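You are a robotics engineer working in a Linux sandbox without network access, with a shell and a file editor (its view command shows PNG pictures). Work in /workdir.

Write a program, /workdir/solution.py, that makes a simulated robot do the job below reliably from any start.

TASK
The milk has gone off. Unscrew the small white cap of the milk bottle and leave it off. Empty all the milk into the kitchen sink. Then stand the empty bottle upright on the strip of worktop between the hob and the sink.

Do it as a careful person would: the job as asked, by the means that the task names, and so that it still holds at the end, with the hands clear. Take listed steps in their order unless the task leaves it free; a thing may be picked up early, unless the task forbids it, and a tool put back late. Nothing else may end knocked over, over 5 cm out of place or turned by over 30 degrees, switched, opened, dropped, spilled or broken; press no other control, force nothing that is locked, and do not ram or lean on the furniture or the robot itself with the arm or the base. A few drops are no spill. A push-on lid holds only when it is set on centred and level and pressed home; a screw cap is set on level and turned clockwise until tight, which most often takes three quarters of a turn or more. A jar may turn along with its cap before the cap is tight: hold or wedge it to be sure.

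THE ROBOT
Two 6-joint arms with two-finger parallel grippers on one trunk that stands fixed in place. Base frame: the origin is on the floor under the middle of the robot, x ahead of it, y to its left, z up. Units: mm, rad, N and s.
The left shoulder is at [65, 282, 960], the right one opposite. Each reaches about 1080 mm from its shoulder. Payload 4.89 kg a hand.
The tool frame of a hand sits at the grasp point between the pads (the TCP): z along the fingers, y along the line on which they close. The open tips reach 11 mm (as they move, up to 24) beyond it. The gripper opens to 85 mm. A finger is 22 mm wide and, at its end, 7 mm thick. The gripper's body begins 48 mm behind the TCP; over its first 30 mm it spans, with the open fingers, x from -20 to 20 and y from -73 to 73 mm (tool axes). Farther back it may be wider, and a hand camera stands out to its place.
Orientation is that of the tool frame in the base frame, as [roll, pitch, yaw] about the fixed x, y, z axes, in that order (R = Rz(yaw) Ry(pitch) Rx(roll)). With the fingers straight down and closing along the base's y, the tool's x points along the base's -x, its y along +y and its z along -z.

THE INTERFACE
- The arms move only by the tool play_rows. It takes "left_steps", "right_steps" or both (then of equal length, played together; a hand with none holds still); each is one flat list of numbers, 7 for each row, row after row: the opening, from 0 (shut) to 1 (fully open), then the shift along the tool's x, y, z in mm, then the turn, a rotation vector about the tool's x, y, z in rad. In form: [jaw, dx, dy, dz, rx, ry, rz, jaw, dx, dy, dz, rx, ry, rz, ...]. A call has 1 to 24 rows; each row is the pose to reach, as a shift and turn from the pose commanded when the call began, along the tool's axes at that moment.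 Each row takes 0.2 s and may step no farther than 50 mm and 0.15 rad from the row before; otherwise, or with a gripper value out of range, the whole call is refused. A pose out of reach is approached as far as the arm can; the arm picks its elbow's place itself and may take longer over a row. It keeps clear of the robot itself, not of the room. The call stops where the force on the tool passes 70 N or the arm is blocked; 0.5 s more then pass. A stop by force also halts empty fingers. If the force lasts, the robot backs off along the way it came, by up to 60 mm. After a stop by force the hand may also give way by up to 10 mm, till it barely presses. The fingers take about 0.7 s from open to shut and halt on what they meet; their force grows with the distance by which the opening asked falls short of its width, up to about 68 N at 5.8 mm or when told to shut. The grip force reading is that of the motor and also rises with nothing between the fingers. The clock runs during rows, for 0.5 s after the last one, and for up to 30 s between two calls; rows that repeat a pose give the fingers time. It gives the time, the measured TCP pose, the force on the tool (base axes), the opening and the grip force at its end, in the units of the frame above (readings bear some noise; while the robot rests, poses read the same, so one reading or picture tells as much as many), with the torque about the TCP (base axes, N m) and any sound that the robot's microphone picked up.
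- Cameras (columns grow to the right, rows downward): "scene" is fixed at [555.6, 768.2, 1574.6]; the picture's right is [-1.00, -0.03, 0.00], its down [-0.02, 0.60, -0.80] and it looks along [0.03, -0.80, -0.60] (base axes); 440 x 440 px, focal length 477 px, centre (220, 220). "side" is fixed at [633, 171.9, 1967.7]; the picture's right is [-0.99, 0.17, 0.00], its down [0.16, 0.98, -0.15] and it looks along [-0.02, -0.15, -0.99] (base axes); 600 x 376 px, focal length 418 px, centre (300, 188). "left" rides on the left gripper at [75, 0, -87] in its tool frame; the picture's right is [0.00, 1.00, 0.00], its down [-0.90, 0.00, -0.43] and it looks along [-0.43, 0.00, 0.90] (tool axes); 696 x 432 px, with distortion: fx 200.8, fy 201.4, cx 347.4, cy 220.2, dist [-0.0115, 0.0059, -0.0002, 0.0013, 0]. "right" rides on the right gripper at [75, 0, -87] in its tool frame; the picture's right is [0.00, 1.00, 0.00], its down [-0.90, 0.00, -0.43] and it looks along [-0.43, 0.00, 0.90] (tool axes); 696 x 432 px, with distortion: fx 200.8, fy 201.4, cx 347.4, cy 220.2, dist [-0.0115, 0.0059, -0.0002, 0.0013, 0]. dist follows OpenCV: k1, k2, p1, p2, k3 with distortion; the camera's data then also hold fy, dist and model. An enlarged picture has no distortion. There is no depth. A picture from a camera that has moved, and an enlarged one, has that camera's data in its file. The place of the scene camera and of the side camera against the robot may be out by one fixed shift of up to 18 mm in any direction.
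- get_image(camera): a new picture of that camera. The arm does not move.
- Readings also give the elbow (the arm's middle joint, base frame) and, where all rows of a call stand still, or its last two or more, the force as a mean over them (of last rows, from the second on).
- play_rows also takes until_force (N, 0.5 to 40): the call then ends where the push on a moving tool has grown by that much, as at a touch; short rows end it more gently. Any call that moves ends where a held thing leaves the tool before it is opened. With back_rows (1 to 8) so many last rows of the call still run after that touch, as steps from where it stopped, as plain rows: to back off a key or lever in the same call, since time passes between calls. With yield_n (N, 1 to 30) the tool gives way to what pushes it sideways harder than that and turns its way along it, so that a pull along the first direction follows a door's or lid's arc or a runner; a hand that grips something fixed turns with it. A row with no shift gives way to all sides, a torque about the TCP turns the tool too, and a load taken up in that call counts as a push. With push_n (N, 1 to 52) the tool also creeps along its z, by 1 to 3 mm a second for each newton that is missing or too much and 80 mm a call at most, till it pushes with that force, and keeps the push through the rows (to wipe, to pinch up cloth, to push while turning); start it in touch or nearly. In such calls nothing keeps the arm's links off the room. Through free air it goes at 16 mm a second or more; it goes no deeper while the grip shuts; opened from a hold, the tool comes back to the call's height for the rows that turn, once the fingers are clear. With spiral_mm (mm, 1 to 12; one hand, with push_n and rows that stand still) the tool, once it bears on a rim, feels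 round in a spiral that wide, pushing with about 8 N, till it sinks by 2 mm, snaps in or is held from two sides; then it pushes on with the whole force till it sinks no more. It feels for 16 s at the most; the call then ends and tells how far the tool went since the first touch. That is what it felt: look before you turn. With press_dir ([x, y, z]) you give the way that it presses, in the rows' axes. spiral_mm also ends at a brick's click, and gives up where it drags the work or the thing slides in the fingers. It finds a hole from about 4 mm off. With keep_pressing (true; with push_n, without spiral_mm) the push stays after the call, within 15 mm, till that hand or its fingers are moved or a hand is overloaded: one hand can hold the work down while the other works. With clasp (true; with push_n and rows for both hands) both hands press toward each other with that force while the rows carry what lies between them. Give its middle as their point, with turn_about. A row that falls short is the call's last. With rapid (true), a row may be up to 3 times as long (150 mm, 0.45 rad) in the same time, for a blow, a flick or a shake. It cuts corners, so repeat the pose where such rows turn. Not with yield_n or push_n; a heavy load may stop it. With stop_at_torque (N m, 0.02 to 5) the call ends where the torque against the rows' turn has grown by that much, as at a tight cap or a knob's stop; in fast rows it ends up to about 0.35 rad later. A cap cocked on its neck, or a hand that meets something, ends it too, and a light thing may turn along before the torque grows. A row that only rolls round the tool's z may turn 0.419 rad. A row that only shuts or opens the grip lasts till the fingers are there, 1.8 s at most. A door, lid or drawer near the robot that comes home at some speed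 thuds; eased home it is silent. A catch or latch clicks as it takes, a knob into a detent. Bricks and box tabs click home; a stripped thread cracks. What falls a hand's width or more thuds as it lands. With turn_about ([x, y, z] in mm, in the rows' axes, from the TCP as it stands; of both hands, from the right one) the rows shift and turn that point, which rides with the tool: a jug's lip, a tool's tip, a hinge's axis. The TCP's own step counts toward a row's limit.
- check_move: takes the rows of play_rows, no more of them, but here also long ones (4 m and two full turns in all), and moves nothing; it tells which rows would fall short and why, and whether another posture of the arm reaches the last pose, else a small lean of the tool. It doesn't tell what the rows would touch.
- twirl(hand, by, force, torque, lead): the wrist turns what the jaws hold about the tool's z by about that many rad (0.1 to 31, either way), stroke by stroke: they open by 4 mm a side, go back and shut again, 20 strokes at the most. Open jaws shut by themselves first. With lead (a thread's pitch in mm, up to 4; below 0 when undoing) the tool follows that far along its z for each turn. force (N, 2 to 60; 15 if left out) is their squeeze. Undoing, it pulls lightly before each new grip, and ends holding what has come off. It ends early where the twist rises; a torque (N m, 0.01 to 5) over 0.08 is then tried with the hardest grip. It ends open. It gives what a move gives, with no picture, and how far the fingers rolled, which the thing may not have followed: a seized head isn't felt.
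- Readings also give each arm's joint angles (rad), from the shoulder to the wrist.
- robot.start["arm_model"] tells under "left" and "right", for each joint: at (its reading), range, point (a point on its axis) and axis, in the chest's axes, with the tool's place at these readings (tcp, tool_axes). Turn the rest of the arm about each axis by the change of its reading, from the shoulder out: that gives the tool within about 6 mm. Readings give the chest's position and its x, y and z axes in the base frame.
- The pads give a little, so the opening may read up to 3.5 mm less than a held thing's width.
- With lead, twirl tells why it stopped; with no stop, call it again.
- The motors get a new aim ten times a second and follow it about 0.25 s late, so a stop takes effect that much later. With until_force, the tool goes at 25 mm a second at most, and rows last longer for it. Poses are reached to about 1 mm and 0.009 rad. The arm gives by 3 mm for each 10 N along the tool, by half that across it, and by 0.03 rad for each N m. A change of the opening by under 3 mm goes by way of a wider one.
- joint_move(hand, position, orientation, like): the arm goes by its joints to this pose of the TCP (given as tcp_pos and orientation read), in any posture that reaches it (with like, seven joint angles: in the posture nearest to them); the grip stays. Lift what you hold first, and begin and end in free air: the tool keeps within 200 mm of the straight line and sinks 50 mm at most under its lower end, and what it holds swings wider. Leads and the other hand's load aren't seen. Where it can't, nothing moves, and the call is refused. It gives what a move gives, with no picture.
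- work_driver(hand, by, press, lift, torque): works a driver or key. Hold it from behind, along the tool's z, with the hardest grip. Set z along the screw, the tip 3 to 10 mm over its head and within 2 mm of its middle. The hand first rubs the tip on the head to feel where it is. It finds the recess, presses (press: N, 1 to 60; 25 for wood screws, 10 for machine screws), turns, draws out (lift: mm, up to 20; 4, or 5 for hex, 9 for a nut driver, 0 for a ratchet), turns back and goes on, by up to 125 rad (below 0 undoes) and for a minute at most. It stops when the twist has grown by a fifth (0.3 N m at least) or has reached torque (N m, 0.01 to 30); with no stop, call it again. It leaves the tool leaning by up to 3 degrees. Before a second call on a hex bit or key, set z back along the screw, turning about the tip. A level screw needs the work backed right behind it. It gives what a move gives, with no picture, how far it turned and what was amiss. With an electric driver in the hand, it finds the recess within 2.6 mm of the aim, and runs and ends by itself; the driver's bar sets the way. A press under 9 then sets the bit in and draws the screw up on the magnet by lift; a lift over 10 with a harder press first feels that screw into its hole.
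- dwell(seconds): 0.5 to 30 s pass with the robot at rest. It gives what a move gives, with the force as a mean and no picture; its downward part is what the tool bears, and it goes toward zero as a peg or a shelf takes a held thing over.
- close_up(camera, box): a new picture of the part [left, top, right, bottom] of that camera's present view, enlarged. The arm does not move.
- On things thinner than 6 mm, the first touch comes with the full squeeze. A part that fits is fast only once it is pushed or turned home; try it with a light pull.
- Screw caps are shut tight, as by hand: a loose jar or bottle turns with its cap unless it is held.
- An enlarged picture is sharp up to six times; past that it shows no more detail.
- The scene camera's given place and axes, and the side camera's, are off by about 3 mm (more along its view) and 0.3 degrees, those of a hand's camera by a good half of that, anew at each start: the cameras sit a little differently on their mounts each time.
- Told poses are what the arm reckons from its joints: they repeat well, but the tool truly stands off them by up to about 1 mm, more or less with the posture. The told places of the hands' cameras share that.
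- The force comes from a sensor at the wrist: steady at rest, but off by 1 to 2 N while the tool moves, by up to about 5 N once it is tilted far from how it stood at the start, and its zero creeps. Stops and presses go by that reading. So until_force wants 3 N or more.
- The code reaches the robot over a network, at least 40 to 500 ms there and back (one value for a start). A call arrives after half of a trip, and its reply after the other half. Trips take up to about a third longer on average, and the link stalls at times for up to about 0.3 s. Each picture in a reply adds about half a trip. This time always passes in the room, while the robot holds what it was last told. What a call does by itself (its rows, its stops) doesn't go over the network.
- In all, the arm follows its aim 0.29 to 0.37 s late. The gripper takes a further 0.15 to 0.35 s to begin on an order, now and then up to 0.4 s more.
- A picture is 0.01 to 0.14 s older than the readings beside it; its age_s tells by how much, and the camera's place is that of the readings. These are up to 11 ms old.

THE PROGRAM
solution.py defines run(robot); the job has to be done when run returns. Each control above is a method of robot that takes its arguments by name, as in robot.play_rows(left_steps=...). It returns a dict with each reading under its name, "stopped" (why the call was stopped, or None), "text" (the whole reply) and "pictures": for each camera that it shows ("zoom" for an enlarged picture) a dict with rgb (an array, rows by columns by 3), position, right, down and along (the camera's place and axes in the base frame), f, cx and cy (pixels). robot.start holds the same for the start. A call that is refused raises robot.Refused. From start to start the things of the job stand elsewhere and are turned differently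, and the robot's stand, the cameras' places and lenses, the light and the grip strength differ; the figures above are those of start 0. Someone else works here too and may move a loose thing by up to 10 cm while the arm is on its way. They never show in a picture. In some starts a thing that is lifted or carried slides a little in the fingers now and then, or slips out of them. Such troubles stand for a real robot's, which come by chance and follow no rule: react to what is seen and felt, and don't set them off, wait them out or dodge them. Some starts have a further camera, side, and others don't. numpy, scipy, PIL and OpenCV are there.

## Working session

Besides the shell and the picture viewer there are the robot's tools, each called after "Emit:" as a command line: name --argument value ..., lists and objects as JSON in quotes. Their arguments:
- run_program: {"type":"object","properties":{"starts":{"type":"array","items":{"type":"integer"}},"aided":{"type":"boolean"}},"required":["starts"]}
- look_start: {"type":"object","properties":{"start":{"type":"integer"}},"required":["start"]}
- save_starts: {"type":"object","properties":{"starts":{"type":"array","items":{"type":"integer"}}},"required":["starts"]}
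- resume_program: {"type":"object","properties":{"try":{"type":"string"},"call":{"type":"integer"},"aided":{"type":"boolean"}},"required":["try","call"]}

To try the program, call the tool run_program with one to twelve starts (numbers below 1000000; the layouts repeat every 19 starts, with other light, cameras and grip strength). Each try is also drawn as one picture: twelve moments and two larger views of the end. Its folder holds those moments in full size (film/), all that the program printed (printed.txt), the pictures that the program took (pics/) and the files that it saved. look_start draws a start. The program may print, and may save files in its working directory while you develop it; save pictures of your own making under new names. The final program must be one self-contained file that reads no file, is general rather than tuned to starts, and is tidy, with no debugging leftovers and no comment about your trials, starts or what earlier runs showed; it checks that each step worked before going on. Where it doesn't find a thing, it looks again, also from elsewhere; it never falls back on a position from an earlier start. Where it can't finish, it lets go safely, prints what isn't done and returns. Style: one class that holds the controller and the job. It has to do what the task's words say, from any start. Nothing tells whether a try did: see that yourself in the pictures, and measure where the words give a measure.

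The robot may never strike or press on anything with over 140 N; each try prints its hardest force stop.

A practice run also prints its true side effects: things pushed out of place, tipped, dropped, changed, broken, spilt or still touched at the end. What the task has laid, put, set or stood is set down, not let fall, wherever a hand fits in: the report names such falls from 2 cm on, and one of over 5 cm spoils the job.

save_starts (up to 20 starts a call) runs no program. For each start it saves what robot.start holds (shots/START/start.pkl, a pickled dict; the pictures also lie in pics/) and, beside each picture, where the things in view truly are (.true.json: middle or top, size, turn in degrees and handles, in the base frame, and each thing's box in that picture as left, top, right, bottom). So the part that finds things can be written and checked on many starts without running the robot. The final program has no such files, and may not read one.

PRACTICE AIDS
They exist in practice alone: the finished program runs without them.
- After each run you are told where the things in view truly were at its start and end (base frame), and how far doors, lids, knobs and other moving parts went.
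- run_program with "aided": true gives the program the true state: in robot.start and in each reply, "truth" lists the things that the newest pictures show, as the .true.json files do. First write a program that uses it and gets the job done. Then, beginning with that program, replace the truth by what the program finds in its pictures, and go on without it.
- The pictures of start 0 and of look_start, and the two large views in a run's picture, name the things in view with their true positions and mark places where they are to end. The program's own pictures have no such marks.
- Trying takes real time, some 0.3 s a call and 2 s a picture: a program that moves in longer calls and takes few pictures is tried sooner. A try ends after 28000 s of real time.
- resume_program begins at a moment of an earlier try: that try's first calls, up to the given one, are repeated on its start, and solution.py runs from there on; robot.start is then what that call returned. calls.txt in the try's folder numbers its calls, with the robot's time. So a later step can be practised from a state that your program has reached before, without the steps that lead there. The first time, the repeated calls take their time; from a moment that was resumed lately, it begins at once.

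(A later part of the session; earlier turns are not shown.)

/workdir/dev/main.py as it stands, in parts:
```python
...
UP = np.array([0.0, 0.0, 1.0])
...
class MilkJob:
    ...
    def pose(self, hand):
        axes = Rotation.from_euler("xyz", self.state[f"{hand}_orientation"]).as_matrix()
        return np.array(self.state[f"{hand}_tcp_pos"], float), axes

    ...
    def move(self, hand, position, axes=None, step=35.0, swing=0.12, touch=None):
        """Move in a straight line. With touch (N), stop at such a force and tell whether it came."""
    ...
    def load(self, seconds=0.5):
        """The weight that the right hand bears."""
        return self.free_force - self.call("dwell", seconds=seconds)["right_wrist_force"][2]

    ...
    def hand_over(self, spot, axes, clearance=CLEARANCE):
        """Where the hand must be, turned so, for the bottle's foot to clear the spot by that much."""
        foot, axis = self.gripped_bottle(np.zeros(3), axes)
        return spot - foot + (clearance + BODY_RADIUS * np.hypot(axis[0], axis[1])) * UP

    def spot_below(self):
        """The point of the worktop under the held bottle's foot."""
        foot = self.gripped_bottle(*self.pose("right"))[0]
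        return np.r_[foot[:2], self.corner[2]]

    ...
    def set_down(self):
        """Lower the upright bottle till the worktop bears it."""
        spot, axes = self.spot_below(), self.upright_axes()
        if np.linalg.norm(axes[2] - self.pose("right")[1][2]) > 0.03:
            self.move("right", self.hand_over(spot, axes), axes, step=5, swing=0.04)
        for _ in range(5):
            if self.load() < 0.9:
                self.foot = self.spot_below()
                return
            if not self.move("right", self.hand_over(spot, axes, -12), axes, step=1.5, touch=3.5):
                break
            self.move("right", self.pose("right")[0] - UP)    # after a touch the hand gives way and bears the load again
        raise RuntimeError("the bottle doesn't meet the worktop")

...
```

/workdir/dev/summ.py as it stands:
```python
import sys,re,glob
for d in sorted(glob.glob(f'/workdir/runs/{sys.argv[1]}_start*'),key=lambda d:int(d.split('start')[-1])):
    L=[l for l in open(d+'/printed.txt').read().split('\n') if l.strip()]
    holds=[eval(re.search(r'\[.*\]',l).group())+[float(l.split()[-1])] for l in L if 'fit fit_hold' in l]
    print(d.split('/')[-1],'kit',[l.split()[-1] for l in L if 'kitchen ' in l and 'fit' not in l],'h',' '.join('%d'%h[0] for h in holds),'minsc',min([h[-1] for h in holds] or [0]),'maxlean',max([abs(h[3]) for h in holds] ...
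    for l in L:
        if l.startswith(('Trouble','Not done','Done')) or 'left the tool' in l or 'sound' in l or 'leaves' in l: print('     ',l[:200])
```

Emit:
run_program --starts '[41,57,59,60,61,62,63,68]' --aided true

```text
start 41: the program ran to its end; ended at 253 s after 125 calls; force stops 0; side effects: none; picture: runs/015_start41/film.png
truly, at the start (base frame, mm): milk bottle middle [707.0, 259.0, 1020.0], turned -19.0 degrees; sink bowl middle [886.0, -190.0, 752.0], turned -90.0 degrees; worktop by the hob top [780.0, 200.0, 910.0], turned -90.0 degrees; milk bottle cap middle [707.0, 259.0, 1126.0], turned -19.0 degrees
truly, at the end (base frame, mm): milk bottle middle [736.0, 117.0, 1020.0], turned -44.0 degrees; sink bowl middle [886.0, -190.0, 752.0], turned -90.0 degrees; worktop by the hob top [780.0, 200.0, 910.0], turned -90.0 degrees; milk bottle cap middle [622.0, 392.0, 917.0], turned -156.0 degrees; back hob knob middle [710.0, 395.0, 920.0], turned to 240.0 degrees (shut 240.0, open 0.0)
truly, parts that move: back hob knob turns from 240 (shut) to 0 (open) degrees: 240 at the start, 240 to 240 on the way, 240 at the end; fan slider slides from 0 (shut) to 36 (open) mm: 0 at the start, 0 to 0 on the way, 0 at the end; program dial turns from 0 (shut) to 315 (open) degrees: 0 at the start, 0 to 0 on the way, 0 at the end; front hob knob turns from 240 (shut) to 0 (open) degrees: 240 at the start, 240 to 240 on the way, 240 at the end; washer power button slides from 0 (shut) to 2 (open) mm: -0 at the start, -0 to -0 on the way, -0 at the end; oven door turns from 0 (shut) to 88 (open) degrees: -0 at the start, -0 to -0 on the way, -0 at the end; kitchen tap spout turns from 0 (shut) to 60 (open) degrees: 0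 at the start, 0 to 0 on the way, 0 at the end; kitchen tap lever turns from 0 (shut) to 40 (open) degrees: 0 at the start, 0 to 0 on the way, 0 at the end

start 57: the program ran to its end; ended at 267 s after 107 calls; force stops 0; side effects: none; picture: runs/015_start57/film.png
truly, at the start (base frame, mm): milk bottle middle [677.0, 290.0, 1020.0], turned -26.0 degrees; sink bowl middle [836.0, -140.0, 752.0], turned -90.0 degrees; worktop by the hob top [730.0, 250.0, 910.0], turned -90.0 degrees; milk bottle cap middle [677.0, 290.0, 1126.0], turned -26.0 degrees; kitchen window handle middle [225.0, 678.0, 1280.0], turned to 90.0 degrees (shut 0.0, open 90.0); oven cloth middle [771.0, 642.0, 1165.0], its own corners [[690.0, 641.0, 1111.0], [836.0, 635.0, 1103.0], [845.0, 650.0, 1118.0], [706.0, 643.0, 1108.0]], 12% lying open; back hob knob middle [660.0, 445.0, 920.0], turned to 240.0 degrees (shut 240.0, open 0.0); front hob knob middle [660.0, 545.0, 920.0], turned to 240.0 degrees (shut 240.0, open 0.0); oven door middle [798.0, 687.0, 1102.0], turned to -0.0 degrees (shut 0.0, open 88.0)
truly, at the end (base frame, mm): milk bottle middle [707.0, 239.0, 1020.0], turned -27.0 degrees; sink bowl middle [836.0, -140.0, 752.0], turned -90.0 degrees; worktop by the hob top [730.0, 250.0, 910.0], turned -90.0 degrees; milk bottle cap middle [568.0, 439.0, 917.0], turned -160.0 degrees; back hob knob middle [660.0, 445.0, 920.0], turned to 240.0 degrees (shut 240.0, open 0.0); serving spoon middle [999.0, 105.0, 1031.0], turned -90.0 degrees; program dial middle [544.0, 467.0, 762.0], turned to 0.0 degrees (shut 0.0, open 315.0); front hob knob middle [660.0, 545.0, 920.0], turned to 240.0 degrees (shut 240.0, open 0.0); skimmer middle [1026.0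, 136.0, 1038.0], turned -70.0 degrees; garlic bulb middle [1017.0, 215.0, 934.0], turned -90.0 degrees; utensil holder middle [1038.0, 105.0, 980.0], turned -90.0 degrees
truly, parts that move: kitchen window handle turns from 0 (shut) to 90 (open) degrees: 90 at the start, 90 to 90 on the way, 90 at the end; back hob knob turns from 240 (shut) to 0 (open) degrees: 240 at the start, 240 to 240 on the way, 240 at the end; front hob knob turns from 240 (shut) to 0 (open) degrees: 240 at the start, 240 to 240 on the way, 240 at the end; oven door turns from 0 (shut) to 88 (open) degrees: -0 at the start, -0 to -0 on the way, -0 at the end; fan slider slides from 0 (shut) to 36 (open) mm: 0 at the start, 0 to 0 on the way, 0 at the end; program dial turns from 0 (shut) to 315 (open) degrees: 0 at the start, 0 to 0 on the way, 0 at the end; washer power button slides from 0 (shut) to 2 (open) mm: -0 at the start, -0 to -0 on the way, -0 at the end; kitchen tap spout turns from 0 (shut) to 60 (open) degrees: 0 at the start, 0 to 0 on the way, 0 at the end

start 59: the program ran to its end; ended at 330 s after 116 calls; force stops 0; side effects: none; picture: runs/015_start59/film.png
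truly, at the start (base frame, mm): milk bottle middle [702.0, 255.0, 1020.0], turned -63.0 degrees; sink bowl middle [886.0, -140.0, 752.0], turned -90.0 degrees; worktop by the hob top [780.0, 250.0, 910.0], turned -90.0 degrees; milk bottle cap middle [702.0, 255.0, 1126.0], turned -63.0 degrees; back hob knob middle [710.0, 445.0, 920.0], turned to 240.0 degrees (shut 240.0, open 0.0)
truly, at the end (base frame, mm): milk bottle middle [758.0, 246.0, 1020.0], turned -65.0 degrees; sink bowl middle [886.0, -140.0, 752.0], turned -90.0 degrees; worktop by the hob top [780.0, 250.0, 910.0], turned -90.0 degrees; milk bottle cap middle [621.0, 446.0, 917.0], turned 160.0 degrees; back hob knob middle [710.0, 445.0, 920.0], turned to 240.0 degrees (shut 240.0, open 0.0); serving spoon middle [1049.0, 105.0, 1031.0], turned -90.0 degrees; front hob knob middle [710.0, 545.0, 920.0], turned to 240.0 degrees (shut 240.0, open 0.0); skimmer middle [1076.0, 136.0, 1038.0], turned -70.0 degrees; garlic bulb middle [1067.0, 215.0, 934.0], turned -90.0 degrees
truly, parts that move: back hob knob turns from 240 (shut) to 0 (open) degrees: 240 at the start, 240 to 240 on the way, 240 at the end; fan slider slides from 0 (shut) to 36 (open) mm: 0 at the start, 0 to 0 on the way, 0 at the end; washer start button slides from 0 (shut) to 2 (open) mm: -0 at the start, -0 to -0 on the way, -0 at the end; washer power button slides from 0 (shut) to 2 (open) mm: -0 at the start, -0 to -0 on the way, -0 at the end; front hob knob turns from 240 (shut) to 0 (open) degrees: 240 at the start, 240 to 240 on the way, 240 at the end; oven door turns from 0 (shut) to 88 (open) degrees: -0 at the start, -0 to -0 on the way, -0 at the end; kitchen tap spout turns from 0 (shut) to 60 (open) degrees: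 0 at the start, 0 to 0 on the way, 0 at the end; kitchen tap lever turns from 0 (shut) to 40 (open) degrees: 0 at the start, 0 to 0 on the way, 0 at the end

start 60: the program ran to its end; ended at 340 s after 122 calls; force stops 0; side effects: none; picture: runs/015_start60/film.png
truly, at the start (base frame, mm): milk bottle middle [707.0, 259.0, 1020.0], turned -19.0 degrees; sink bowl middle [887.0, -190.0, 752.0], turned -90.0 degrees; worktop by the hob top [780.0, 200.0, 910.0], turned -90.0 degrees; milk bottle cap middle [707.0, 259.0, 1126.0], turned -19.0 degrees; back hob knob middle [710.0, 395.0, 920.0], turned to 240.0 degrees (shut 240.0, open 0.0)
truly, at the end (base frame, mm): milk bottle middle [761.0, 193.0, 1020.0], turned -31.0 degrees; sink bowl middle [887.0, -190.0, 752.0], turned -90.0 degrees; worktop by the hob top [780.0, 200.0, 910.0], turned -90.0 degrees; milk bottle cap middle [624.0, 395.0, 917.0], turned -156.0 degrees; back hob knob middle [710.0, 395.0, 920.0], turned to 240.0 degrees (shut 240.0, open 0.0); serving spoon middle [1049.0, 55.0, 1031.0], turned -90.0 degrees; program dial middle [594.0, 417.0, 762.0], turned to 0.0 degrees (shut 0.0, open 315.0); front hob knob middle [710.0, 495.0, 920.0], turned to 240.0 degrees (shut 240.0, open 0.0); skimmer middle [1076.0, 87.0, 1038.0], turned -69.0 degrees
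truly, parts that move: back hob knob turns from 240 (shut) to 0 (open) degrees: 240 at the start, 240 to 240 on the way, 240 at the end; fan slider slides from 0 (shut) to 36 (open) mm: 0 at the start, 0 to 0 on the way, 0 at the end; washer start button slides from 0 (shut) to 2 (open) mm: -0 at the start, -0 to -0 on the way, -0 at the end; program dial turns from 0 (shut) to 315 (open) degrees: 0 at the start, 0 to 0 on the way, 0 at the end; front hob knob turns from 240 (shut) to 0 (open) degrees: 240 at the start, 240 to 240 on the way, 240 at the end; washer power button slides from 0 (shut) to 2 (open) mm: -0 at the start, -0 to -0 on the way, -0 at the end; oven door turns from 0 (shut) to 88 (open) degrees: -0 at the start, -0 to -0 on the way, -0 at the end; kitchen tap spout turns from 0 (shut) to 60 (open) degrees: 0 at the start, 0 to 0 on the way, 0 at the end

start 61: the program ran to its end; ended at 242 s after 95 calls; force stops 0; side effects: none; picture: runs/015_start61/film.png
truly, at the start (base frame, mm): milk bottle middle [732.0, 216.0, 1020.0], turned 92.0 degrees; sink bowl middle [887.0, -140.0, 752.0], turned -90.0 degrees; worktop by the hob top [780.0, 250.0, 910.0], turned -90.0 degrees; milk bottle cap middle [732.0, 216.0, 1126.0], turned 92.0 degrees; back hob knob middle [710.0, 445.0, 920.0], turned to 240.0 degrees (shut 240.0, open 0.0)
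truly, at the end (base frame, mm): milk bottle middle [754.0, 240.0, 1020.0], turned 79.0 degrees; sink bowl middle [887.0, -140.0, 752.0], turned -90.0 degrees; worktop by the hob top [780.0, 250.0, 910.0], turned -90.0 degrees; milk bottle cap middle [617.0, 442.0, 917.0], turned -54.0 degrees; back hob knob middle [710.0, 445.0, 920.0], turned to 240.0 degrees (shut 240.0, open 0.0); serving spoon middle [1049.0, 105.0, 1031.0], turned -90.0 degrees; program dial middle [594.0, 467.0, 762.0], turned to 0.0 degrees (shut 0.0, open 315.0); front hob knob middle [710.0, 545.0, 920.0], turned to 240.0 degrees (shut 240.0, open 0.0); skimmer middle [1076.0, 137.0, 1038.0], turned -69.0 degrees
truly, parts that move: back hob knob turns from 240 (shut) to 0 (open) degrees: 240 at the start, 240 to 240 on the way, 240 at the end; fan slider slides from 0 (shut) to 36 (open) mm: 0 at the start, 0 to 0 on the way, 0 at the end; washer start button slides from 0 (shut) to 2 (open) mm: -0 at the start, -0 to -0 on the way, -0 at the end; program dial turns from 0 (shut) to 315 (open) degrees: 0 at the start, 0 to 0 on the way, 0 at the end; front hob knob turns from 240 (shut) to 0 (open) degrees: 240 at the start, 240 to 240 on the way, 240 at the end; oven door turns from 0 (shut) to 88 (open) degrees: -0 at the start, -0 to -0 on the way, -0 at the end; kitchen tap spout turns from 0 (shut) to 60 (open) degrees: 0 at the start, 0 to 0 on the way, 0 at the end; kitchen tap lever turns from 0 (shut) to 40 (open) degrees: 0 at the start, 0 to 0 on the way, 0 at the end

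start 62: the program ran to its end; ended at 320 s after 111 calls; force stops 0; side effects: none; picture: runs/015_start62/film.png
truly, at the start (base frame, mm): milk bottle middle [711.0, 256.0, 1020.0], turned 161.0 degrees; sink bowl middle [886.0, -140.0, 752.0], turned -90.0 degrees; worktop by the hob top [780.0, 250.0, 910.0], turned -90.0 degrees; milk bottle cap middle [711.0, 256.0, 1126.0], turned 161.0 degrees
truly, at the end (base frame, mm): milk bottle middle [760.0, 245.0, 1020.0], turned 154.0 degrees; sink bowl middle [886.0, -140.0, 752.0], turned -90.0 degrees; worktop by the hob top [780.0, 250.0, 910.0], turned -90.0 degrees; milk bottle cap middle [624.0, 442.0, 917.0], turned 24.0 degrees; back hob knob middle [710.0, 445.0, 920.0], turned to 240.0 degrees (shut 240.0, open 0.0); serving spoon middle [1049.0, 105.0, 1031.0], turned -90.0 degrees; front hob knob middle [710.0, 545.0, 920.0], turned to 240.0 degrees (shut 240.0, open 0.0); skimmer middle [1076.0, 136.0, 1038.0], turned -70.0 degrees; garlic bulb middle [1067.0, 215.0, 934.0], turned -90.0 degrees
truly, parts that move: back hob knob turns from 240 (shut) to 0 (open) degrees: 240 at the start, 240 to 240 on the way, 240 at the end; fan slider slides from 0 (shut) to 36 (open) mm: 0 at the start, 0 to 0 on the way, 0 at the end; washer start button slides from 0 (shut) to 2 (open) mm: -0 at the start, -0 to -0 on the way, -0 at the end; washer power button slides from 0 (shut) to 2 (open) mm: -0 at the start, -0 to -0 on the way, -0 at the end; front hob knob turns from 240 (shut) to 0 (open) degrees: 240 at the start, 240 to 240 on the way, 240 at the end; oven door turns from 0 (shut) to 88 (open) degrees: -0 at the start, -0 to -0 on the way, -0 at the end; kitchen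 tap spout turns from 0 (shut) to 60 (open) degrees: 0 at the start, 0 to 0 on the way, 0 at the end; kitchen tap lever turns from 0 (shut) to 40 (open) degrees: 0 at the start, 0 to 0 on the way, 0 at the end

start 63: the program ran to its end; ended at 268 s after 99 calls; force stops 0; side effects: none; picture: runs/015_start63/film.png
truly, at the start (base frame, mm): milk bottle middle [684.0, 200.0, 1020.0], turned -118.0 degrees; sink bowl middle [836.0, -140.0, 752.0], turned -90.0 degrees; worktop by the hob top [730.0, 250.0, 910.0], turned -90.0 degrees; milk bottle cap middle [684.0, 200.0, 1126.0], turned -118.0 degrees
truly, at the end (base frame, mm): milk bottle middle [706.0, 241.0, 1020.0], turned -120.0 degrees; sink bowl middle [836.0, -140.0, 752.0], turned -90.0 degrees; worktop by the hob top [730.0, 250.0, 910.0], turned -90.0 degrees; milk bottle cap middle [569.0, 441.0, 917.0], turned 97.0 degrees; back hob knob middle [660.0, 445.0, 920.0], turned to 240.0 degrees (shut 240.0, open 0.0); serving spoon middle [999.0, 105.0, 1031.0], turned -90.0 degrees; front hob knob middle [660.0, 545.0, 920.0], turned to 240.0 degrees (shut 240.0, open 0.0); skimmer middle [1026.0, 136.0, 1038.0], turned -70.0 degrees
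truly, parts that move: back hob knob turns from 240 (shut) to 0 (open) degrees: 240 at the start, 240 to 240 on the way, 240 at the end; fan slider slides from 0 (shut) to 36 (open) mm: 0 at the start, 0 to 0 on the way, 0 at the end; front hob knob turns from 240 (shut) to 0 (open) degrees: 240 at the start, 240 to 240 on the way, 240 at the end; oven door turns from 0 (shut) to 88 (open) degrees: -0 at the start, -0 to -0 on the way, -0 at the end; kitchen tap spout turns from 0 (shut) to 60 (open) degrees: 0 at the start, 0 to 0 on the way, 0 at the end; kitchen tap lever turns from 0 (shut) to 40 (open) degrees: 0 at the start, 0 to 0 on the way, 0 at the end

start 68: the program ran to its end; ended at 313 s after 104 calls; force stops 0; side effects: none; picture: runs/015_start68/film.png
truly, at the start (base frame, mm): milk bottle middle [733.0, 265.0, 1020.0], turned 50.0 degrees; sink bowl middle [886.0, -190.0, 752.0], turned -90.0 degrees; worktop by the hob top [780.0, 200.0, 910.0], turned -90.0 degrees; kitchen window handle middle [275.0, 628.0, 1280.0], turned to 90.0 degrees (shut 0.0, open 90.0)
truly, at the end (base frame, mm): milk bottle middle [762.0, 189.0, 1020.0], turned 44.0 degrees; sink bowl middle [886.0, -190.0, 752.0], turned -90.0 degrees; worktop by the hob top [780.0, 200.0, 910.0], turned -90.0 degrees; milk bottle cap middle [626.0, 393.0, 917.0], turned -81.0 degrees; back hob knob middle [710.0, 395.0, 920.0], turned to 240.0 degrees (shut 240.0, open 0.0); serving spoon middle [1049.0, 55.0, 1031.0], turned -90.0 degrees; front hob knob middle [710.0, 495.0, 920.0], turned to 240.0 degrees (shut 240.0, open 0.0); skimmer middle [1076.0, 86.0, 1038.0], turned -70.0 degrees
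truly, parts that move: kitchen window handle turns from 0 (shut) to 90 (open) degrees: 90 at the start, 90 to 90 on the way, 90 at the end; back hob knob turns from 240 (shut) to 0 (open) degrees: 240 at the start, 240 to 240 on the way, 240 at the end; fan slider slides from 0 (shut) to 36 (open) mm: 0 at the start, 0 to 0 on the way, 0 at the end; front hob knob turns from 240 (shut) to 0 (open) degrees: 240 at the start, 240 to 240 on the way, 240 at the end; washer power button slides from 0 (shut) to 2 (open) mm: -0 at the start, -0 to -0 on the way, -0 at the end; oven door turns from 0 (shut) to 88 (open) degrees: -0 at the start, -0 to -0 on the way, -0 at the end; kitchen tap spout turns from 0 (shut) to 60 (open) degrees: 0 at the start, 0 to 0 on the way, 0 at the end; kitchen tap lever turns from 0 (shut) to 40 (open) degrees: 0 at the start, 0 to 0 on the way, 0 at the end
```

```bash
cd /workdir && python dev/summ.py 015; grep -v '^\s*$' runs/015_start41/printed.txt | grep -A46 INJECT | grep -v "^[0-9]* look" | grep -v "<recover l\|<withdraw_left l" | cut -c1-170
```

```text
015_start41 kit ['1.32', '1.5'] h 100 100 100 100 100 100 100 100 100 100 100 100 100 100 134 134 134 134 134 134 134 134 134 134 minsc 0.36 maxlean 0.03
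      Trouble: the bottle has slid in the fingers
      Trouble: the bottle doesn't meet the worktop
      Trouble: the bottle doesn't meet the worktop
      Trouble: the bottle doesn't meet the worktop
      Not done: empty the milk into the sink; stand the bottle between hob and sink
015_start57 kit ['1.47', '1.87'] h 100 100 100 100 136 136 103 100 100 100 100 100 100 100 100 100 100 100 100 100 100 100 100 100 100 100 100 100 100 100 100 100 100 100 100 100 100 100 100 100 100 100 100 100 100 100 100 100 100 minsc 0.3 maxlean 0.01
      Done.
015_start59 kit ['1.48', '1.77'] h 99 99 99 99 99 99 99 99 99 99 139 139 139 139 139 139 139 139 101 101 99 99 99 99 99 99 99 99 99 99 99 99 99 99 99 99 107 99 99 99 99 99 99 99 99 99 99 99 99 99 99 99 99 99 99 minsc 0.31 maxlean 0.03
      Trouble: the bottle has slid in the fingers
      Done.
015_start60 kit ['1.52', '1.7'] h 100 100 100 100 100 100 100 100 100 100 100 100 132 132 132 132 132 132 134 132 136 136 136 136 100 100 100 100 100 100 100 100 100 100 100 98 98 98 100 100 98 98 100 100 98 98 100 100 100 102 102 102 104 102 102 102 102 102 102 102 minsc 0.26 maxlean 0.07
      Trouble: the bottle has slid in the fingers
      Done.
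015_start61 kit ['1.5', '1.75'] h 99 99 99 99 99 99 99 99 99 99 99 97 97 97 111 113 113 113 113 113 113 113 113 113 115 115 115 117 117 117 98 98 98 98 98 98 minsc 0.34 maxlean 0.03
      Done.
015_start62 kit ['1.56', '1.84'] h 100 100 100 100 132 132 100 99 99 99 99 99 99 99 99 99 99 99 99 99 99 101 101 99 99 99 99 99 99 99 99 133 131 131 131 131 131 131 131 99 99 99 99 99 99 minsc 0.22 maxlean 0.13
      Done.
015_start63 kit ['1.51', '1.79'] h 97 97 99 99 99 99 99 99 99 99 97 97 97 97 99 99 99 99 97 97 99 99 99 99 99 99 99 99 97 97 99 99 129 129 100 100 100 98 98 98 98 minsc 0.45 maxlean 0.01
      Done.
015_start68 kit ['1.37', '1.49'] h 99 101 101 101 99 99 99 99 99 99 99 99 99 99 99 99 99 99 99 99 99 99 99 99 99 99 99 99 99 99 99 99 133 133 133 133 101 101 101 101 103 103 103 103 minsc 0.38 maxlean 0.04
      Done.
INJECT 7
49 move<tilt_to<empty_bottle r 132.4 [792.0, 25.3, 1037.1] [1.2, -1.3, -3.1] 65.7 0.7 ('tle', [788, 35, 1022], 30)
   !! ['stopped in row 4 (right hand): the force on the tool changed by as much as was asked; the commanded pose now l']
50 move<tilt_to<empty_bottle r 134.9 [791.5, 25.7, 1066.1] [1.2, 0.0, -8.2] 59.2 74.4 ('tle', [785, 42, 1049], 42)
      fit fit_hold [134.05, -2.0, 3.0, 0.0, -0.04] 0.4
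      fit fit_hold [134.05, -1.5, 1.0, -0.02, 0.04] 0.43
52 move<tilt_to<empty_bottle r 142.4 [820.9, -24.0, 1047.3] [0.5, 0.8, -8.2] 59.2 75.1 ('tle', [813, -4, 1035], 57)
      fit fit_hold [134.05, -1.5, 1.0, -0.02, 0.02] 0.44
      fit fit_hold [134.05, -1.5, 1.0, -0.02, 0.02] 0.44
Trouble: the bottle has slid in the fingers
56 move<tilt_to<raise_bottle r 151.1 [796.4, 16.5, 1068.5] [0.6, -0.2, -8.3] 59.2 75.0 ('tle', [791, 32, 1050], 38)
      fit fit_hold [134.05, -1.5, 0.0, -0.02, 0.04] 0.45
      fit fit_hold [134.05, -1.5, 0.0, -0.02, 0.04] 0.45
58 move<tilt_to<raise_bottle r 157.9 [772.2, 66.5, 1080.7] [1.5, -0.2, -8.1] 59.2 74.6 ('tle', [770, 76, 1058], 19)
      fit fit_hold [134.05, -2.0, 4.0, -0.02, 0.0] 0.39
      fit fit_hold [134.05, -2.0, 4.0, -0.02, 0.0] 0.39
60 move<tilt_to<raise_bottle r 165.3 [736.3, 114.8, 1077.2] [1.5, -0.4, -8.0] 59.2 75.0 ('tle', [738, 117, 1054], 1)
      fit fit_hold [134.05, -2.0, 4.0, -0.02, -0.02] 0.45
      fit fit_hold [134.05, -1.5, 3.0, -0.03, 0.0] 0.45
62 load<set_down<regrip r 170.5 [736.2, 114.8, 1077.2] [1.1, -0.7, -7.9] 59.2 74.0 ('tle', [737, 117, 1054], 1)
63 move<set_down<regrip r 176.7 [735.7, 117.5, 1044.5] [0.7, -1.1, -5.0] 59.2 73.8 ('tle', [737, 120, 1021], 2)
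   !! ['stopped in row 24 (right hand): the force on the tool changed by as much as was asked; the commanded pose now ']
64 move<set_down<regrip r 177.7 [735.6, 117.5, 1044.4] [0.4, -1.6, -2.9] 59.2 74.7 ('tle', [737, 119, 1021], 2)
65 load<set_down<regrip r 178.9 [735.6, 117.5, 1044.4] [0.6, -1.6, -1.8] 59.2 74.0 ('tle', [737, 119, 1021], 2)
66 move<set_down<regrip r 180.2 [735.5, 117.1, 1044.3] [0.9, -1.3, -4.2] 59.2 73.9 ('tle', [737, 119, 1021], 1)
   !! ['stopped in row 3 (right hand): the force on the tool changed by as much as was asked; the commanded pose now l']
67 move<set_down<regrip r 181.3 [735.4, 117.8, 1044.4] [0.9, -0.8, -3.0] 59.2 74.4 ('tle', [737, 120, 1021], 2)
68 load<set_down<regrip r 182.5 [735.4, 117.8, 1044.4] [0.8, -0.4, -2.9] 59.2 74.4 ('tle', [737, 120, 1021], 2)
69 move<set_down<regrip r 183.8 [735.3, 117.5, 1044.3] [1.2, -0.3, -4.3] 59.2 73.6 ('tle', [737, 119, 1021], 1)
   !! ['stopped in row 3 (right hand): the force on the tool changed by as much as was asked; the commanded pose now l']
70 move<set_down<regrip r 184.9 [735.2, 117.4, 1044.3] [1.0, -0.4, -3.5] 59.2 73.3 ('tle', [737, 119, 1021], 1)
71 load<set_down<regrip r 186.1 [735.2, 117.4, 1044.3] [1.3, -0.5, -2.5] 59.2 73.8 ('tle', [737, 119, 1021], 1)
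72 move<set_down<regrip r 187.4 [735.2, 117.5, 1044.2] [0.5, -0.5, -3.7] 59.2 73.8 ('tle', [737, 120, 1021], 1)
   !! ['stopped in row 3 (right hand): the force on the tool changed by as much as was asked; the commanded pose now l']
73 move<set_down<regrip r 188.5 [735.2, 117.4, 1044.2] [0.4, -0.5, -3.5] 59.2 74.3 ('tle', [737, 119, 1021], 1)
74 load<set_down<regrip r 189.7 [735.2, 117.4, 1044.1] [0.3, -1.0, -2.8] 59.2 74.7 ('tle', [737, 119, 1021], 1)
75 move<set_down<regrip r 191.1 [735.1, 117.0, 1044.1] [0.6, -0.4, -5.1] 59.2 73.6 ('tle', [737, 119, 1021], 1)
   !! ['stopped in row 4 (right hand): the force on the tool changed by as much as was asked; the commanded pose now l']
76 move<set_down<regrip r 192.2 [735.4, 117.6, 1044.3] [1.1, -0.5, -2.7] 59.2 73.8 ('tle', [737, 120, 1021], 2)
Trouble: the bottle doesn't meet the worktop
```

```bash
cd /workdir/dev && python - <<'EOF'
s=open('main.py').read()
i=s.index('        for _ in range(5):\n            if self.load() < 0.9:')
j=s.index('        raise RuntimeError("the bottle doesn\'t meet the worktop")')
s=s[:i]+'''        if self.move("right", self.hand_over(spot, axes, -12), axes, step=1.5, touch=3.5):
            for _ in range(30):
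                if self.load() < 0.9:
                    self.foot = self.spot_below()
                    return
                self.move("right", self.pose("right")[0] - UP)
'''+s[j:]
open('main.py','w').write(s)
EOF
sed -n '/def set_down/,/def release/p' main.py; cd ..; grep -v '^\s*$' runs/015_start62/printed.txt | grep -A46 INJECT | grep -v "^[0-9]* look" | grep -v "<recover l\|<withdraw_left l" | cut -c1-150;  cat dev/main.py dev/debug_tail.py dev/inject_tail.py > solution.py
```

```text
    def set_down(self):
        """Lower the upright bottle till the worktop bears it."""
        spot, axes = self.spot_below(), self.upright_axes()
        if np.linalg.norm(axes[2] - self.pose("right")[1][2]) > 0.03:
            self.move("right", self.hand_over(spot, axes), axes, step=5, swing=0.04)
        if self.move("right", self.hand_over(spot, axes, -12), axes, step=1.5, touch=3.5):
            for _ in range(30):
                if self.load() < 0.9:
                    self.foot = self.spot_below()
                    return
                self.move("right", self.pose("right")[0] - UP)
        raise RuntimeError("the bottle doesn't meet the worktop")

    def release(self):
INJECT 6
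76 move<tilt_to<raise_bottle r 231.6 [783.2, 95.0, 1039.9] [-7.9, 2.7, 3.5] 60.3 65.7 ('tle', [769, 103, 1019], 35)
      fit fit_hold [133.54, -0.5, -7.0, 0.0, -0.28] 0.24
      fit fit_hold [131.54, 1.5, -6.0, -0.13, 0.06] 0.26
78 move<tilt_to<raise_bottle r 239.4 [761.4, 134.6, 1047.1] [-7.9, 3.0, 1.2] 60.3 65.7 ('tle', [751, 136, 1023], 17)
      fit fit_hold [131.54, -0.5, -7.0, 0.0, -0.28] 0.22
      fit fit_hold [131.54, 2.0, -5.0, -0.06, -0.06] 0.26
80 move<tilt_to<raise_bottle r 245.2 [756.8, 142.8, 1047.5] [-8.4, 3.8, 3.8] 60.3 65.9 ('tle', [747, 143, 1023], 14)
   !! ['stopped in row 3 (right hand): the force on the tool changed by as much as was asked; the commanded pose now l']
81 move<tilt_to<raise_bottle r 247.9 [757.0, 142.2, 1077.0] [-8.6, 3.5, 1.2] 60.3 65.5 ('tle', [747, 143, 1053], 14)
      fit fit_hold [131.54, -0.5, -7.0, 0.0, -0.26] 0.29
      fit fit_hold [131.54, 0.5, -5.0, -0.09, -0.04] 0.32
83 move<tilt_to<raise_bottle r 254.9 [737.3, 177.4, 1080.6] [-8.3, 3.2, 0.8] 60.3 65.5 ('tle', [729, 174, 1056], 6)
      fit fit_hold [131.54, 2.0, -7.0, -0.09, -0.12] 0.37
      fit fit_hold [131.54, 0.5, -8.0, -0.05, -0.12] 0.47
85 load<empty_bottle r 261.6 [737.3, 177.4, 1080.5] [-8.4, 3.6, 1.3] 60.3 65.8 ('tle', [729, 174, 1056], 6)
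86 move<set_down<regrip r 263.5 [748.3, 190.2, 1073.4] [-8.3, 2.9, 1.0] 60.3 65.4 ('tle', [738, 184, 1050], 1)
87 load<set_down<regrip r 265.0 [748.3, 190.2, 1073.8] [-7.9, 3.0, 1.0] 60.3 65.5 ('tle', [738, 184, 1050], 1)
88 move<set_down<regrip r 270.6 [748.4, 190.0, 1043.9] [-8.2, 2.9, 3.4] 60.3 65.0 ('tle', [739, 184, 1020], 1)
   !! ['stopped in row 23 (right hand): the force on the tool changed by as much as was asked; the commanded pose now ']
89 move<set_down<regrip r 271.9 [748.4, 189.9, 1043.9] [-8.6, 2.4, 5.6] 60.3 64.4 ('tle', [739, 184, 1020], 1)
90 load<set_down<regrip r 273.4 [748.3, 189.9, 1043.9] [-8.4, 2.9, 5.6] 60.3 65.3 ('tle', [739, 184, 1020], 1)
91 set_jaws<release<regrip r 276.2 [748.4, 189.9, 1043.9] [-7.8, 3.1, 3.2] 68.4 0.1 ('tle', [737, 183, 1020], 0)
92 set_jaws<release<regrip r 278.1 [748.4, 189.9, 1043.9] [-7.9, 3.1, 3.2] 85.2 0.1 ('tle', [737, 183, 1020], 0)
93 move<regrip<lift r 280.1 [740.9, 185.3, 1011.8] [-8.5, 3.1, 3.4] 85.2 0.0 ('tle', [737, 183, 1020], 0)
      fit fit_hold [99.3, 0.5, -3.0, 0.0, 0.0] 0.58
95 load<grip_bottle<regrip r 282.4 [741.0, 185.3, 1011.7] [-8.3, 3.0, 3.1] 85.2 0.0 ('tle', [737, 183, 1020], 0)
96 set_jaws<grip_bottle<regrip r 285.2 [741.0, 185.3, 1011.8] [-8.3, 3.0, 3.2] 59.1 64.4 ('tle', [737, 183, 1020], 0)
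      fit fit_hold [99.3, 0.5, -3.0, 0.0, 0.0] 0.63
98 move<lift<carry r 288.5 [741.5, 186.0, 1041.6] [-8.3, 3.4, 0.4] 59.1 64.9 ('tle', [738, 184, 1050], 0)
      fit fit_hold [99.3, 1.0, -3.0, 0.0, 0.0] 0.56
      fit fit_hold [99.3, 1.5, -3.0, -0.01, 0.0] 0.57
100 load<lift<carry r 294.1 [741.5, 186.0, 1041.4] [-8.3, 3.0, 0.5] 59.1 64.7 ('tle', [738, 184, 1050], 0)
101 move<carry<stand_bottle r 297.7 [762.1, 247.2, 1041.8] [-7.6, 2.5, 1.1] 59.1 64.4 ('tle', [759, 244, 1050], 0)
      fit fit_hold [99.3, 1.0, -4.0, -0.01, 0.0] 0.63
      fit fit_hold [99.3, 1.0, -4.0, -0.01, 0.0] 0.63
103 load<set_down<stand_bottle r 303.2 [762.2, 247.2, 1041.9] [-7.6, 2.8, 1.7] 59.1 64.3 ('tle', [759, 244, 1050], 0)
104 move<set_down<stand_bottle r 309.0 [763.0, 247.5, 1011.4] [-7.3, 3.5, 3.5] 59.1 64.1 ('tle', [760, 245, 1020], 0)
   !! ['stopped in row 24 (right hand): the force on the tool changed by as much as was asked; the commanded pose now ']
```

Emit:
run_program --starts '[41,58,64,65]' --aided true

```text
start 41: the program ran to its end; ended at 339 s after 123 calls; force stops 0; side effects: none; picture: runs/016_start41/film.png
truly, at the start (base frame, mm): milk bottle middle [707.0, 259.0, 1020.0], turned -19.0 degrees; sink bowl middle [886.0, -190.0, 752.0], turned -90.0 degrees; worktop by the hob top [780.0, 200.0, 910.0], turned -90.0 degrees; milk bottle cap middle [707.0, 259.0, 1126.0], turned -19.0 degrees
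truly, at the end (base frame, mm): milk bottle middle [759.0, 193.0, 1020.0], turned -31.0 degrees; sink bowl middle [886.0, -190.0, 752.0], turned -90.0 degrees; worktop by the hob top [780.0, 200.0, 910.0], turned -90.0 degrees; milk bottle cap middle [622.0, 391.0, 917.0], turned -155.0 degrees; back hob knob middle [710.0, 395.0, 920.0], turned to 240.0 degrees (shut 240.0, open 0.0); serving spoon middle [1049.0, 55.0, 1031.0], turned -90.0 degrees; program dial middle [594.0, 417.0, 762.0], turned to 0.0 degrees (shut 0.0, open 315.0); front hob knob middle [710.0, 495.0, 920.0], turned to 240.0 degrees (shut 240.0, open 0.0); skimmer middle [1076.0, 86.0, 1038.0], turned -70.0 degrees
truly, parts that move: back hob knob turns from 240 (shut) to 0 (open) degrees: 240 at the start, 240 to 240 on the way, 240 at the end; fan slider slides from 0 (shut) to 36 (open) mm: 0 at the start, 0 to 0 on the way, 0 at the end; program dial turns from 0 (shut) to 315 (open) degrees: 0 at the start, 0 to 0 on the way, 0 at the end; front hob knob turns from 240 (shut) to 0 (open) degrees: 240 at the start, 240 to 240 on the way, 240 at the end; washer power button slides from 0 (shut) to 2 (open) mm: -0 at the start, -0 to -0 on the way, -0 at the end; oven door turns from 0 (shut) to 88 (open) degrees: -0 at the start, -0 to -0 on the way, -0 at the end; kitchen tap spout turns from 0 (shut) to 60 (open) degrees: 0 at the start, 0 to 0 on the way, 0 at the end; kitchen tap lever turns from 0 (shut) to 40 (open) degrees: 0 at the start, 0 to 0 on the way, 0 at the end

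start 58: the program ran to its end; ended at 292 s after 111 calls; force stops 0; side effects: none; picture: runs/016_start58/film.png
truly, at the start (base frame, mm): milk bottle middle [730.0, 266.0, 1020.0], turned 59.0 degrees; sink bowl middle [886.0, -140.0, 752.0], turned -90.0 degrees; worktop by the hob top [780.0, 250.0, 910.0], turned -90.0 degrees; milk bottle cap middle [730.0, 266.0, 1126.0], turned 59.0 degrees; back hob knob middle [710.0, 445.0, 920.0], turned to 240.0 degrees (shut 240.0, open 0.0)
truly, at the end (base frame, mm): milk bottle middle [756.0, 236.0, 1020.0], turned 55.0 degrees; sink bowl middle [886.0, -140.0, 752.0], turned -90.0 degrees; worktop by the hob top [780.0, 250.0, 910.0], turned -90.0 degrees; milk bottle cap middle [621.0, 440.0, 917.0], turned -80.0 degrees; back hob knob middle [710.0, 445.0, 920.0], turned to 240.0 degrees (shut 240.0, open 0.0); serving spoon middle [1049.0, 105.0, 1031.0], turned -90.0 degrees; front hob knob middle [710.0, 545.0, 920.0], turned to 240.0 degrees (shut 240.0, open 0.0); skimmer middle [1076.0, 136.0, 1038.0], turned -70.0 degrees; garlic bulb middle [1067.0, 215.0, 934.0], turned -90.0 degrees
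truly, parts that move: back hob knob turns from 240 (shut) to 0 (open) degrees: 240 at the start, 240 to 240 on the way, 240 at the end; fan slider slides from 0 (shut) to 36 (open) mm: 0 at the start, 0 to 0 on the way, 0 at the end; washer start button slides from 0 (shut) to 2 (open) mm: -0 at the start, -0 to -0 on the way, -0 at the end; washer power button slides from 0 (shut) to 2 (open) mm: -0 at the start, -0 to -0 on the way, -0 at the end; front hob knob turns from 240 (shut) to 0 (open) degrees: 240 at the start, 240 to 240 on the way, 240 at the end; oven door turns from 0 (shut) to 88 (open) degrees: -0 at the start, -0 to -0 on the way, -0 at the end; kitchen tap spout turns from 0 (shut) to 60 (open) degrees: 0 at the start, 0 to 0 on the way, 0 at the end; kitchen tap lever turns from 0 (shut) to 40 (open) degrees: 0 at the start, 0 to 0 on the way, 0 at the end

start 64: the program ran to its end; ended at 292 s after 105 calls; force stops 0; side effects: none; picture: runs/016_start64/film.png
truly, at the start (base frame, mm): milk bottle middle [724.0, 265.0, 1020.0], turned 30.0 degrees; sink bowl middle [886.0, -190.0, 752.0], turned -90.0 degrees; worktop by the hob top [780.0, 200.0, 910.0], turned -90.0 degrees; milk bottle cap middle [724.0, 265.0, 1126.0], turned 30.0 degrees; kitchen window handle middle [275.0, 628.0, 1280.0], turned to 90.0 degrees (shut 0.0, open 90.0); back hob knob middle [710.0, 395.0, 920.0], turned to 240.0 degrees (shut 240.0, open 0.0); front hob knob middle [710.0, 495.0, 920.0], turned to 240.0 degrees (shut 240.0, open 0.0)
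truly, at the end (base frame, mm): milk bottle middle [753.0, 183.0, 1020.0], turned 41.0 degrees; sink bowl middle [886.0, -190.0, 752.0], turned -90.0 degrees; worktop by the hob top [780.0, 200.0, 910.0], turned -90.0 degrees; milk bottle cap middle [619.0, 388.0, 917.0], turned 98.0 degrees; back hob knob middle [710.0, 395.0, 920.0], turned to 240.0 degrees (shut 240.0, open 0.0); serving spoon middle [1049.0, 55.0, 1031.0], turned -90.0 degrees; front hob knob middle [710.0, 495.0, 920.0], turned to 240.0 degrees (shut 240.0, open 0.0)
truly, parts that move: kitchen window handle turns from 0 (shut) to 90 (open) degrees: 90 at the start, 90 to 90 on the way, 90 at the end; back hob knob turns from 240 (shut) to 0 (open) degrees: 240 at the start, 240 to 240 on the way, 240 at the end; front hob knob turns from 240 (shut) to 0 (open) degrees: 240 at the start, 240 to 240 on the way, 240 at the end; fan slider slides from 0 (shut) to 36 (open) mm: 0 at the start, 0 to 0 on the way, 0 at the end; washer power button slides from 0 (shut) to 2 (open) mm: -0 at the start, -0 to -0 on the way, -0 at the end; oven door turns from 0 (shut) to 88 (open) degrees: -0 at the start, -0 to -0 on the way, -0 at the end; kitchen tap spout turns from 0 (shut) to 60 (open) degrees: 0 at the start, 0 to 0 on the way, 0 at the end; kitchen tap lever turns from 0 (shut) to 40 (open) degrees: 0 at the start, 0 to 0 on the way, 0 at the end

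start 65: the program ran to its end; ended at 247 s after 92 calls; force stops 0; side effects: none; picture: runs/016_start65/film.png
truly, at the start (base frame, mm): milk bottle middle [756.0, 223.0, 1020.0], turned 74.0 degrees; sink bowl middle [936.0, -140.0, 752.0], turned -90.0 degrees; worktop by the hob top [830.0, 250.0, 910.0], turned -90.0 degrees; milk bottle cap middle [756.0, 223.0, 1126.0], turned 74.0 degrees
truly, at the end (base frame, mm): milk bottle middle [802.0, 233.0, 1020.0], turned 75.0 degrees; sink bowl middle [936.0, -140.0, 752.0], turned -90.0 degrees; worktop by the hob top [830.0, 250.0, 910.0], turned -90.0 degrees; milk bottle cap middle [756.0, 359.0, 922.0], turned -43.0 degrees; back hob knob middle [760.0, 445.0, 920.0], turned to 240.0 degrees (shut 240.0, open 0.0); fan slider middle [980.0, 302.0, 1488.0], slid to 0.0 (shut 0.0, open 36.0); serving spoon middle [1099.0, 105.0, 1031.0], turned -90.0 degrees; front hob knob middle [760.0, 545.0, 920.0], turned to 240.0 degrees (shut 240.0, open 0.0)
truly, parts that move: fan slider slides from 0 (shut) to 36 (open) mm: 0 at the start, 0 to 0 on the way, 0 at the end; back hob knob turns from 240 (shut) to 0 (open) degrees: 240 at the start, 240 to 240 on the way, 240 at the end; washer start button slides from 0 (shut) to 2 (open) mm: -0 at the start, -0 to -0 on the way, -0 at the end; washer power button slides from 0 (shut) to 2 (open) mm: -0 at the start, -0 to -0 on the way, -0 at the end; program dial turns from 0 (shut) to 315 (open) degrees: 0 at the start, 0 to 0 on the way, 0 at the end; front hob knob turns from 240 (shut) to 0 (open) degrees: 240 at the start, 240 to 240 on the way, 240 at the end; oven door turns from 0 (shut) to 88 (open) degrees: -0 at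 the start, -0 to -0 on the way, -0 at the end; kitchen tap spout turns from 0 (shut) to 60 (open) degrees: 0 at the start, 0 to 0 on the way, 0 at the end
```

```bash
cd /workdir && cat > dev/loads.py <<'EOF'
import glob,re,numpy as np
rows=[]
for d in sorted(glob.glob('/workdir/runs/0*_start*')):
    if int(d.split('/')[-1][:3])<9: continue
    try: L=[l for l in open(d+'/printed.txt').read().split('\n') if l.strip()]
    except: continue
    free=None; out=[]
    for l in L:
        m=re.match(r'\d+ (load<\S+|set_jaws<release<stand\S*) r ([\d.]+) \[.*?\] (\[.*?\])',l)
        if not m: continue
        fz=eval(m.group(3))[2]; k=m.group(1)
        if 'grip_bottle' in k: free=fz; out.append('|'); continue
        if free is None: continue
        out.append({'l':'L','s':'s','e':'e','r':'R'}[k.split('<')[1][0]]+'%.1f'%(free-fz))
    print(d.split('/')[-1],' '.join(out))
EOF
python dev/loads.py
```

```text
009_start11 | s0.1 L7.6 e0.9 e1.3 e2.6 L2.3 s2.4 s-0.5 R-0.4 R0.0
009_start12 | s0.2 L6.9 e2.0 e1.6 e1.7 e2.1 L1.6 s2.3 s-0.6 R0.0 R-0.1
009_start13 | s0.0 L6.9 e2.2 e2.6 e2.3 s1.8 s0.0 | L2.3 s2.3 s-0.5 R-0.3 R-0.1
009_start14 | s0.2 L6.9 e1.3 e1.6 e1.5 L1.1 s2.2 s-0.5 R-0.6 R-0.6
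009_start17 | s0.2 s7.0 s0.2 | L7.0 e1.8 e2.2 e2.2 L1.7 s2.1 s-0.4 R0.2 R0.0
009_start18 | s0.3 L6.3 e2.0 e2.2 e2.4 L2.4 s2.0 s-0.2 R-0.4 R0.1
009_start19 | s0.0 L7.5 e1.5 e1.3 e1.9 e2.6 L2.1 s2.1 s-0.4 R-0.1 R-0.1
009_start2 | s0.2 L6.6 e1.9 e2.2 e2.1 L2.3 s1.8 s-0.1 R0.0 R-0.1
009_start20 | s0.2 L6.1 e1.6 e1.6 e1.7 s1.3 s-0.9 | L2.4 s2.1 s-0.9 R-0.6 R-0.6
009_start3 | s0.0 L7.0 e1.3 e1.8 e1.5 L1.4 s2.2 s0.1 R-0.2 R-0.4
009_start7 | s0.5 L6.8 e2.2 e2.1 e2.1 L1.9 s2.0 s-0.4 R-0.4 R-0.4
009_start9 | s-0.3 L6.6 e2.7 e2.9 e1.9 L2.6 s1.7 s-0.7 R-0.6 R-0.3
010_start100 | s0.3 L6.5 e2.1 e1.9 e1.8 e1.7 L1.8 s1.8 s-0.9 R-0.1 R-0.4
010_start101 | s-0.2 L6.8 e1.9 e1.9 e2.0 L2.0 s1.7 s-0.8 R-0.1 R-0.2
010_start102 | s0.6 L6.9 e2.4 e2.2 e2.4 e2.0 L1.5 s2.0 s0.0 R0.1 R0.1
010_start103 | s0.0 L6.5 e2.4 e2.4 e2.2 L2.3 s2.1 s0.0 R0.3 R0.1
010_start104 | s-0.5 L6.7 e1.6 e1.7 e1.2 L1.4 s1.8 s-0.5 R0.0 R0.1
010_start105 | s-0.1 L6.2 e0.8 e0.8 e1.3 L1.1 s2.1 s-0.5 R-1.1 R-0.6
010_start106 | s-0.1 L6.7 e1.1 e1.3 e1.0 L1.5 s1.9 s-0.4 R-0.6 R-0.2
010_start107 | s0.4 L6.4 e2.1 e2.4 e2.1 L2.2 s1.9 s-0.2 R0.2 R0.5
010_start108 | s0.4 L6.7 e2.1 e2.1 e1.8 L2.5 s1.4 s-0.3 R-0.4 R-0.4
010_start109 | s0.7 L7.5 e1.5 e1.1 e1.0 e1.5 L1.4 s2.2 s-0.1 R-0.3 R0.2
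010_start110 | s0.3 s0.3 | L6.1 e1.5 e1.0 e1.3 e0.8 L1.2 s1.6 s-0.8 R-0.6 R-0.6
010_start111 | s-0.1 L6.5 e1.8 e1.7 e1.8 L1.9 s2.1 s-0.2 R0.0 R0.1
011_start38 | s0.1 L6.4 s0.2 | L7.6 e2.3 e2.4 e2.1 L1.7 s2.3 s0.0 R0.2 R0.0
011_start39 | s0.0 L6.6 s7.2 s5.6 s5.6 s5.3 s5.2 s4.9 s5.2 s5.4 s6.3 s5.2 s5.4 s5.4 s5.6 s5.2 s5.2 s5.3
011_start40 | s0.3 L6.8 s6.9 s4.7 s3.9 s3.9 s4.0 s3.8 s4.4 s4.3 s5.1 s4.5 s4.5 s4.8 s4.9 s4.5 s4.3 s4.4
011_start41 | s0.2 L7.2 s7.9 s5.3 s5.2 s5.2 s5.8 s4.8 s5.2 s5.8 s6.2 s5.9 s5.8 s5.9 s6.4 s6.3 s6.1 s5.6
011_start42 | s0.1 L6.5 s1.5 s-0.8 | L1.8 e1.5 e1.7 e1.5 L1.4 s1.6 s-0.8 R-0.5 R-0.4
011_start43 | s0.9 s0.4 L8.0 e1.6 e1.6 e0.8 L1.3 s3.1 s0.4 | L3.2 s2.6 s-0.4 R0.2 R-0.2
011_start44 | s0.3 L5.6 e2.2 e1.9 e2.0 e2.9 L2.5 s-0.4 | L2.8 s1.8 s-0.5 R-0.8 R-0.6
011_start45 | s-0.2 s0.0 s-0.5 s0.1 s-0.3
011_start46 | s-0.6 s0.1 L7.4 e1.9 e1.9 e1.7 L1.9 s2.5 s-1.0 R-0.7 R-0.6
011_start47 | s-0.1 L7.3 e2.3 e2.4 e2.4 L2.1 s2.0 s-0.8 R0.4 R0.1
011_start48 | s0.6 L6.4 e1.6 e2.3 e2.0 L2.4 s2.3 s-0.8 R-1.0 R-0.3
011_start49 | s-0.1 L6.7 e2.5 e2.0 e2.2 e2.3 s2.6 s0.1 | L2.4 s1.5 s-1.2 R-1.1 R-1.1
012_start45 
013_start45 
014_start39 | s-0.1 L6.2 s7.3 s1.1 s0.9 s1.2 s0.7 | L6.4 e1.5 e1.6 e1.8 L1.8 s0.4 R-0.5 R-0.4
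014_start40 | s0.3 L7.4 s6.8 s0.1 | L7.0 e1.9 e1.9 e2.1 L1.8 s1.6 s-2.5 R-0.1 R-0.6
014_start41 | s-0.2 L6.9 e1.8 e1.0 e1.6 e2.5 L2.9 s1.7 s-3.2
014_start45 | s0.7 s0.4 L7.8 e2.8 e3.4 e2.8 L2.8 s2.4 s-1.8 R0.3 R0.5
014_start50 | s0.0 s7.0 s0.5 | L6.8 e2.3 e2.4 e2.2 L2.4 s2.4 s-2.7 R0.1 R0.2
014_start51 | s-0.2 L6.9 e2.3 e2.4 e1.9 L2.1 s1.5 s-3.9 R-1.6 R-1.4
015_start41 | s0.6 L8.0 s7.7 s1.6 s2.7 s2.3 s2.6 s2.5 s2.2 s2.4 s1.9 s2.3 s2.0 s1.9 s1.7 s1.1 s2.4 s2.2 s1.7 s0.6
015_start57 | s-0.1 L6.6 s-0.3 | L6.2 e0.8 e0.8 e0.8 L0.5 L0.9 L1.1 s1.3 s-3.2 R-0.3 R-0.5
015_start59 | s-0.1 L6.4 s6.8 s0.6 | L6.7 e2.6 e2.8 e2.3 L2.3 s1.6 s-3.5 R-0.5 R-0.6
015_start60 | s0.0 L6.5 s6.0 s0.5 | L7.1 e2.5 e2.5 e2.6 L2.5 s3.2 s-2.2 R0.4 R0.7
015_start61 | s0.3 L6.7 e2.8 e2.3 e2.6 e2.4 s2.4 s-2.4 | L2.9 s2.0 s-2.9 R0.0 R0.0
015_start62 | s0.4 L6.8 s-2.0 | L7.0 e1.8 e2.1 e2.2 s2.5 s-2.1 | L2.6 s1.4 s-3.0 R0.0 R-0.4
015_start63 | s-0.2 L6.8 e2.2 e2.1 e2.2 L1.5 s1.8 s-3.0 | L2.7 s1.9 s-3.6 R-0.5 R-0.3
015_start68 | s0.0 L6.4 e2.0 e2.2 e2.4 s2.1 s-2.8 | L3.2 s2.9 s-2.6 R-0.2 R-0.1
016_start41 | s1.1 s-1.7 L7.4 s6.6 s2.3 s-0.9 | L7.4 e2.2 e2.1 e2.7 L2.4 s-1.3 R-0.3 R-0.4
016_start58 | s0.3 L7.5 s5.3 s0.9 | L7.1 e2.2 e2.5 e2.0 L2.5 s-0.1 R-0.1 R-0.4
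016_start64 | s-0.2 s0.4 L7.0 e2.2 e2.2 e2.6 L1.5 s-0.6 R-0.2 R0.0
016_start65 | s-0.4 s0.2 L6.3 e1.7 e1.9 e2.0 L1.9 s-0.5 R0.0 R-0.2
```

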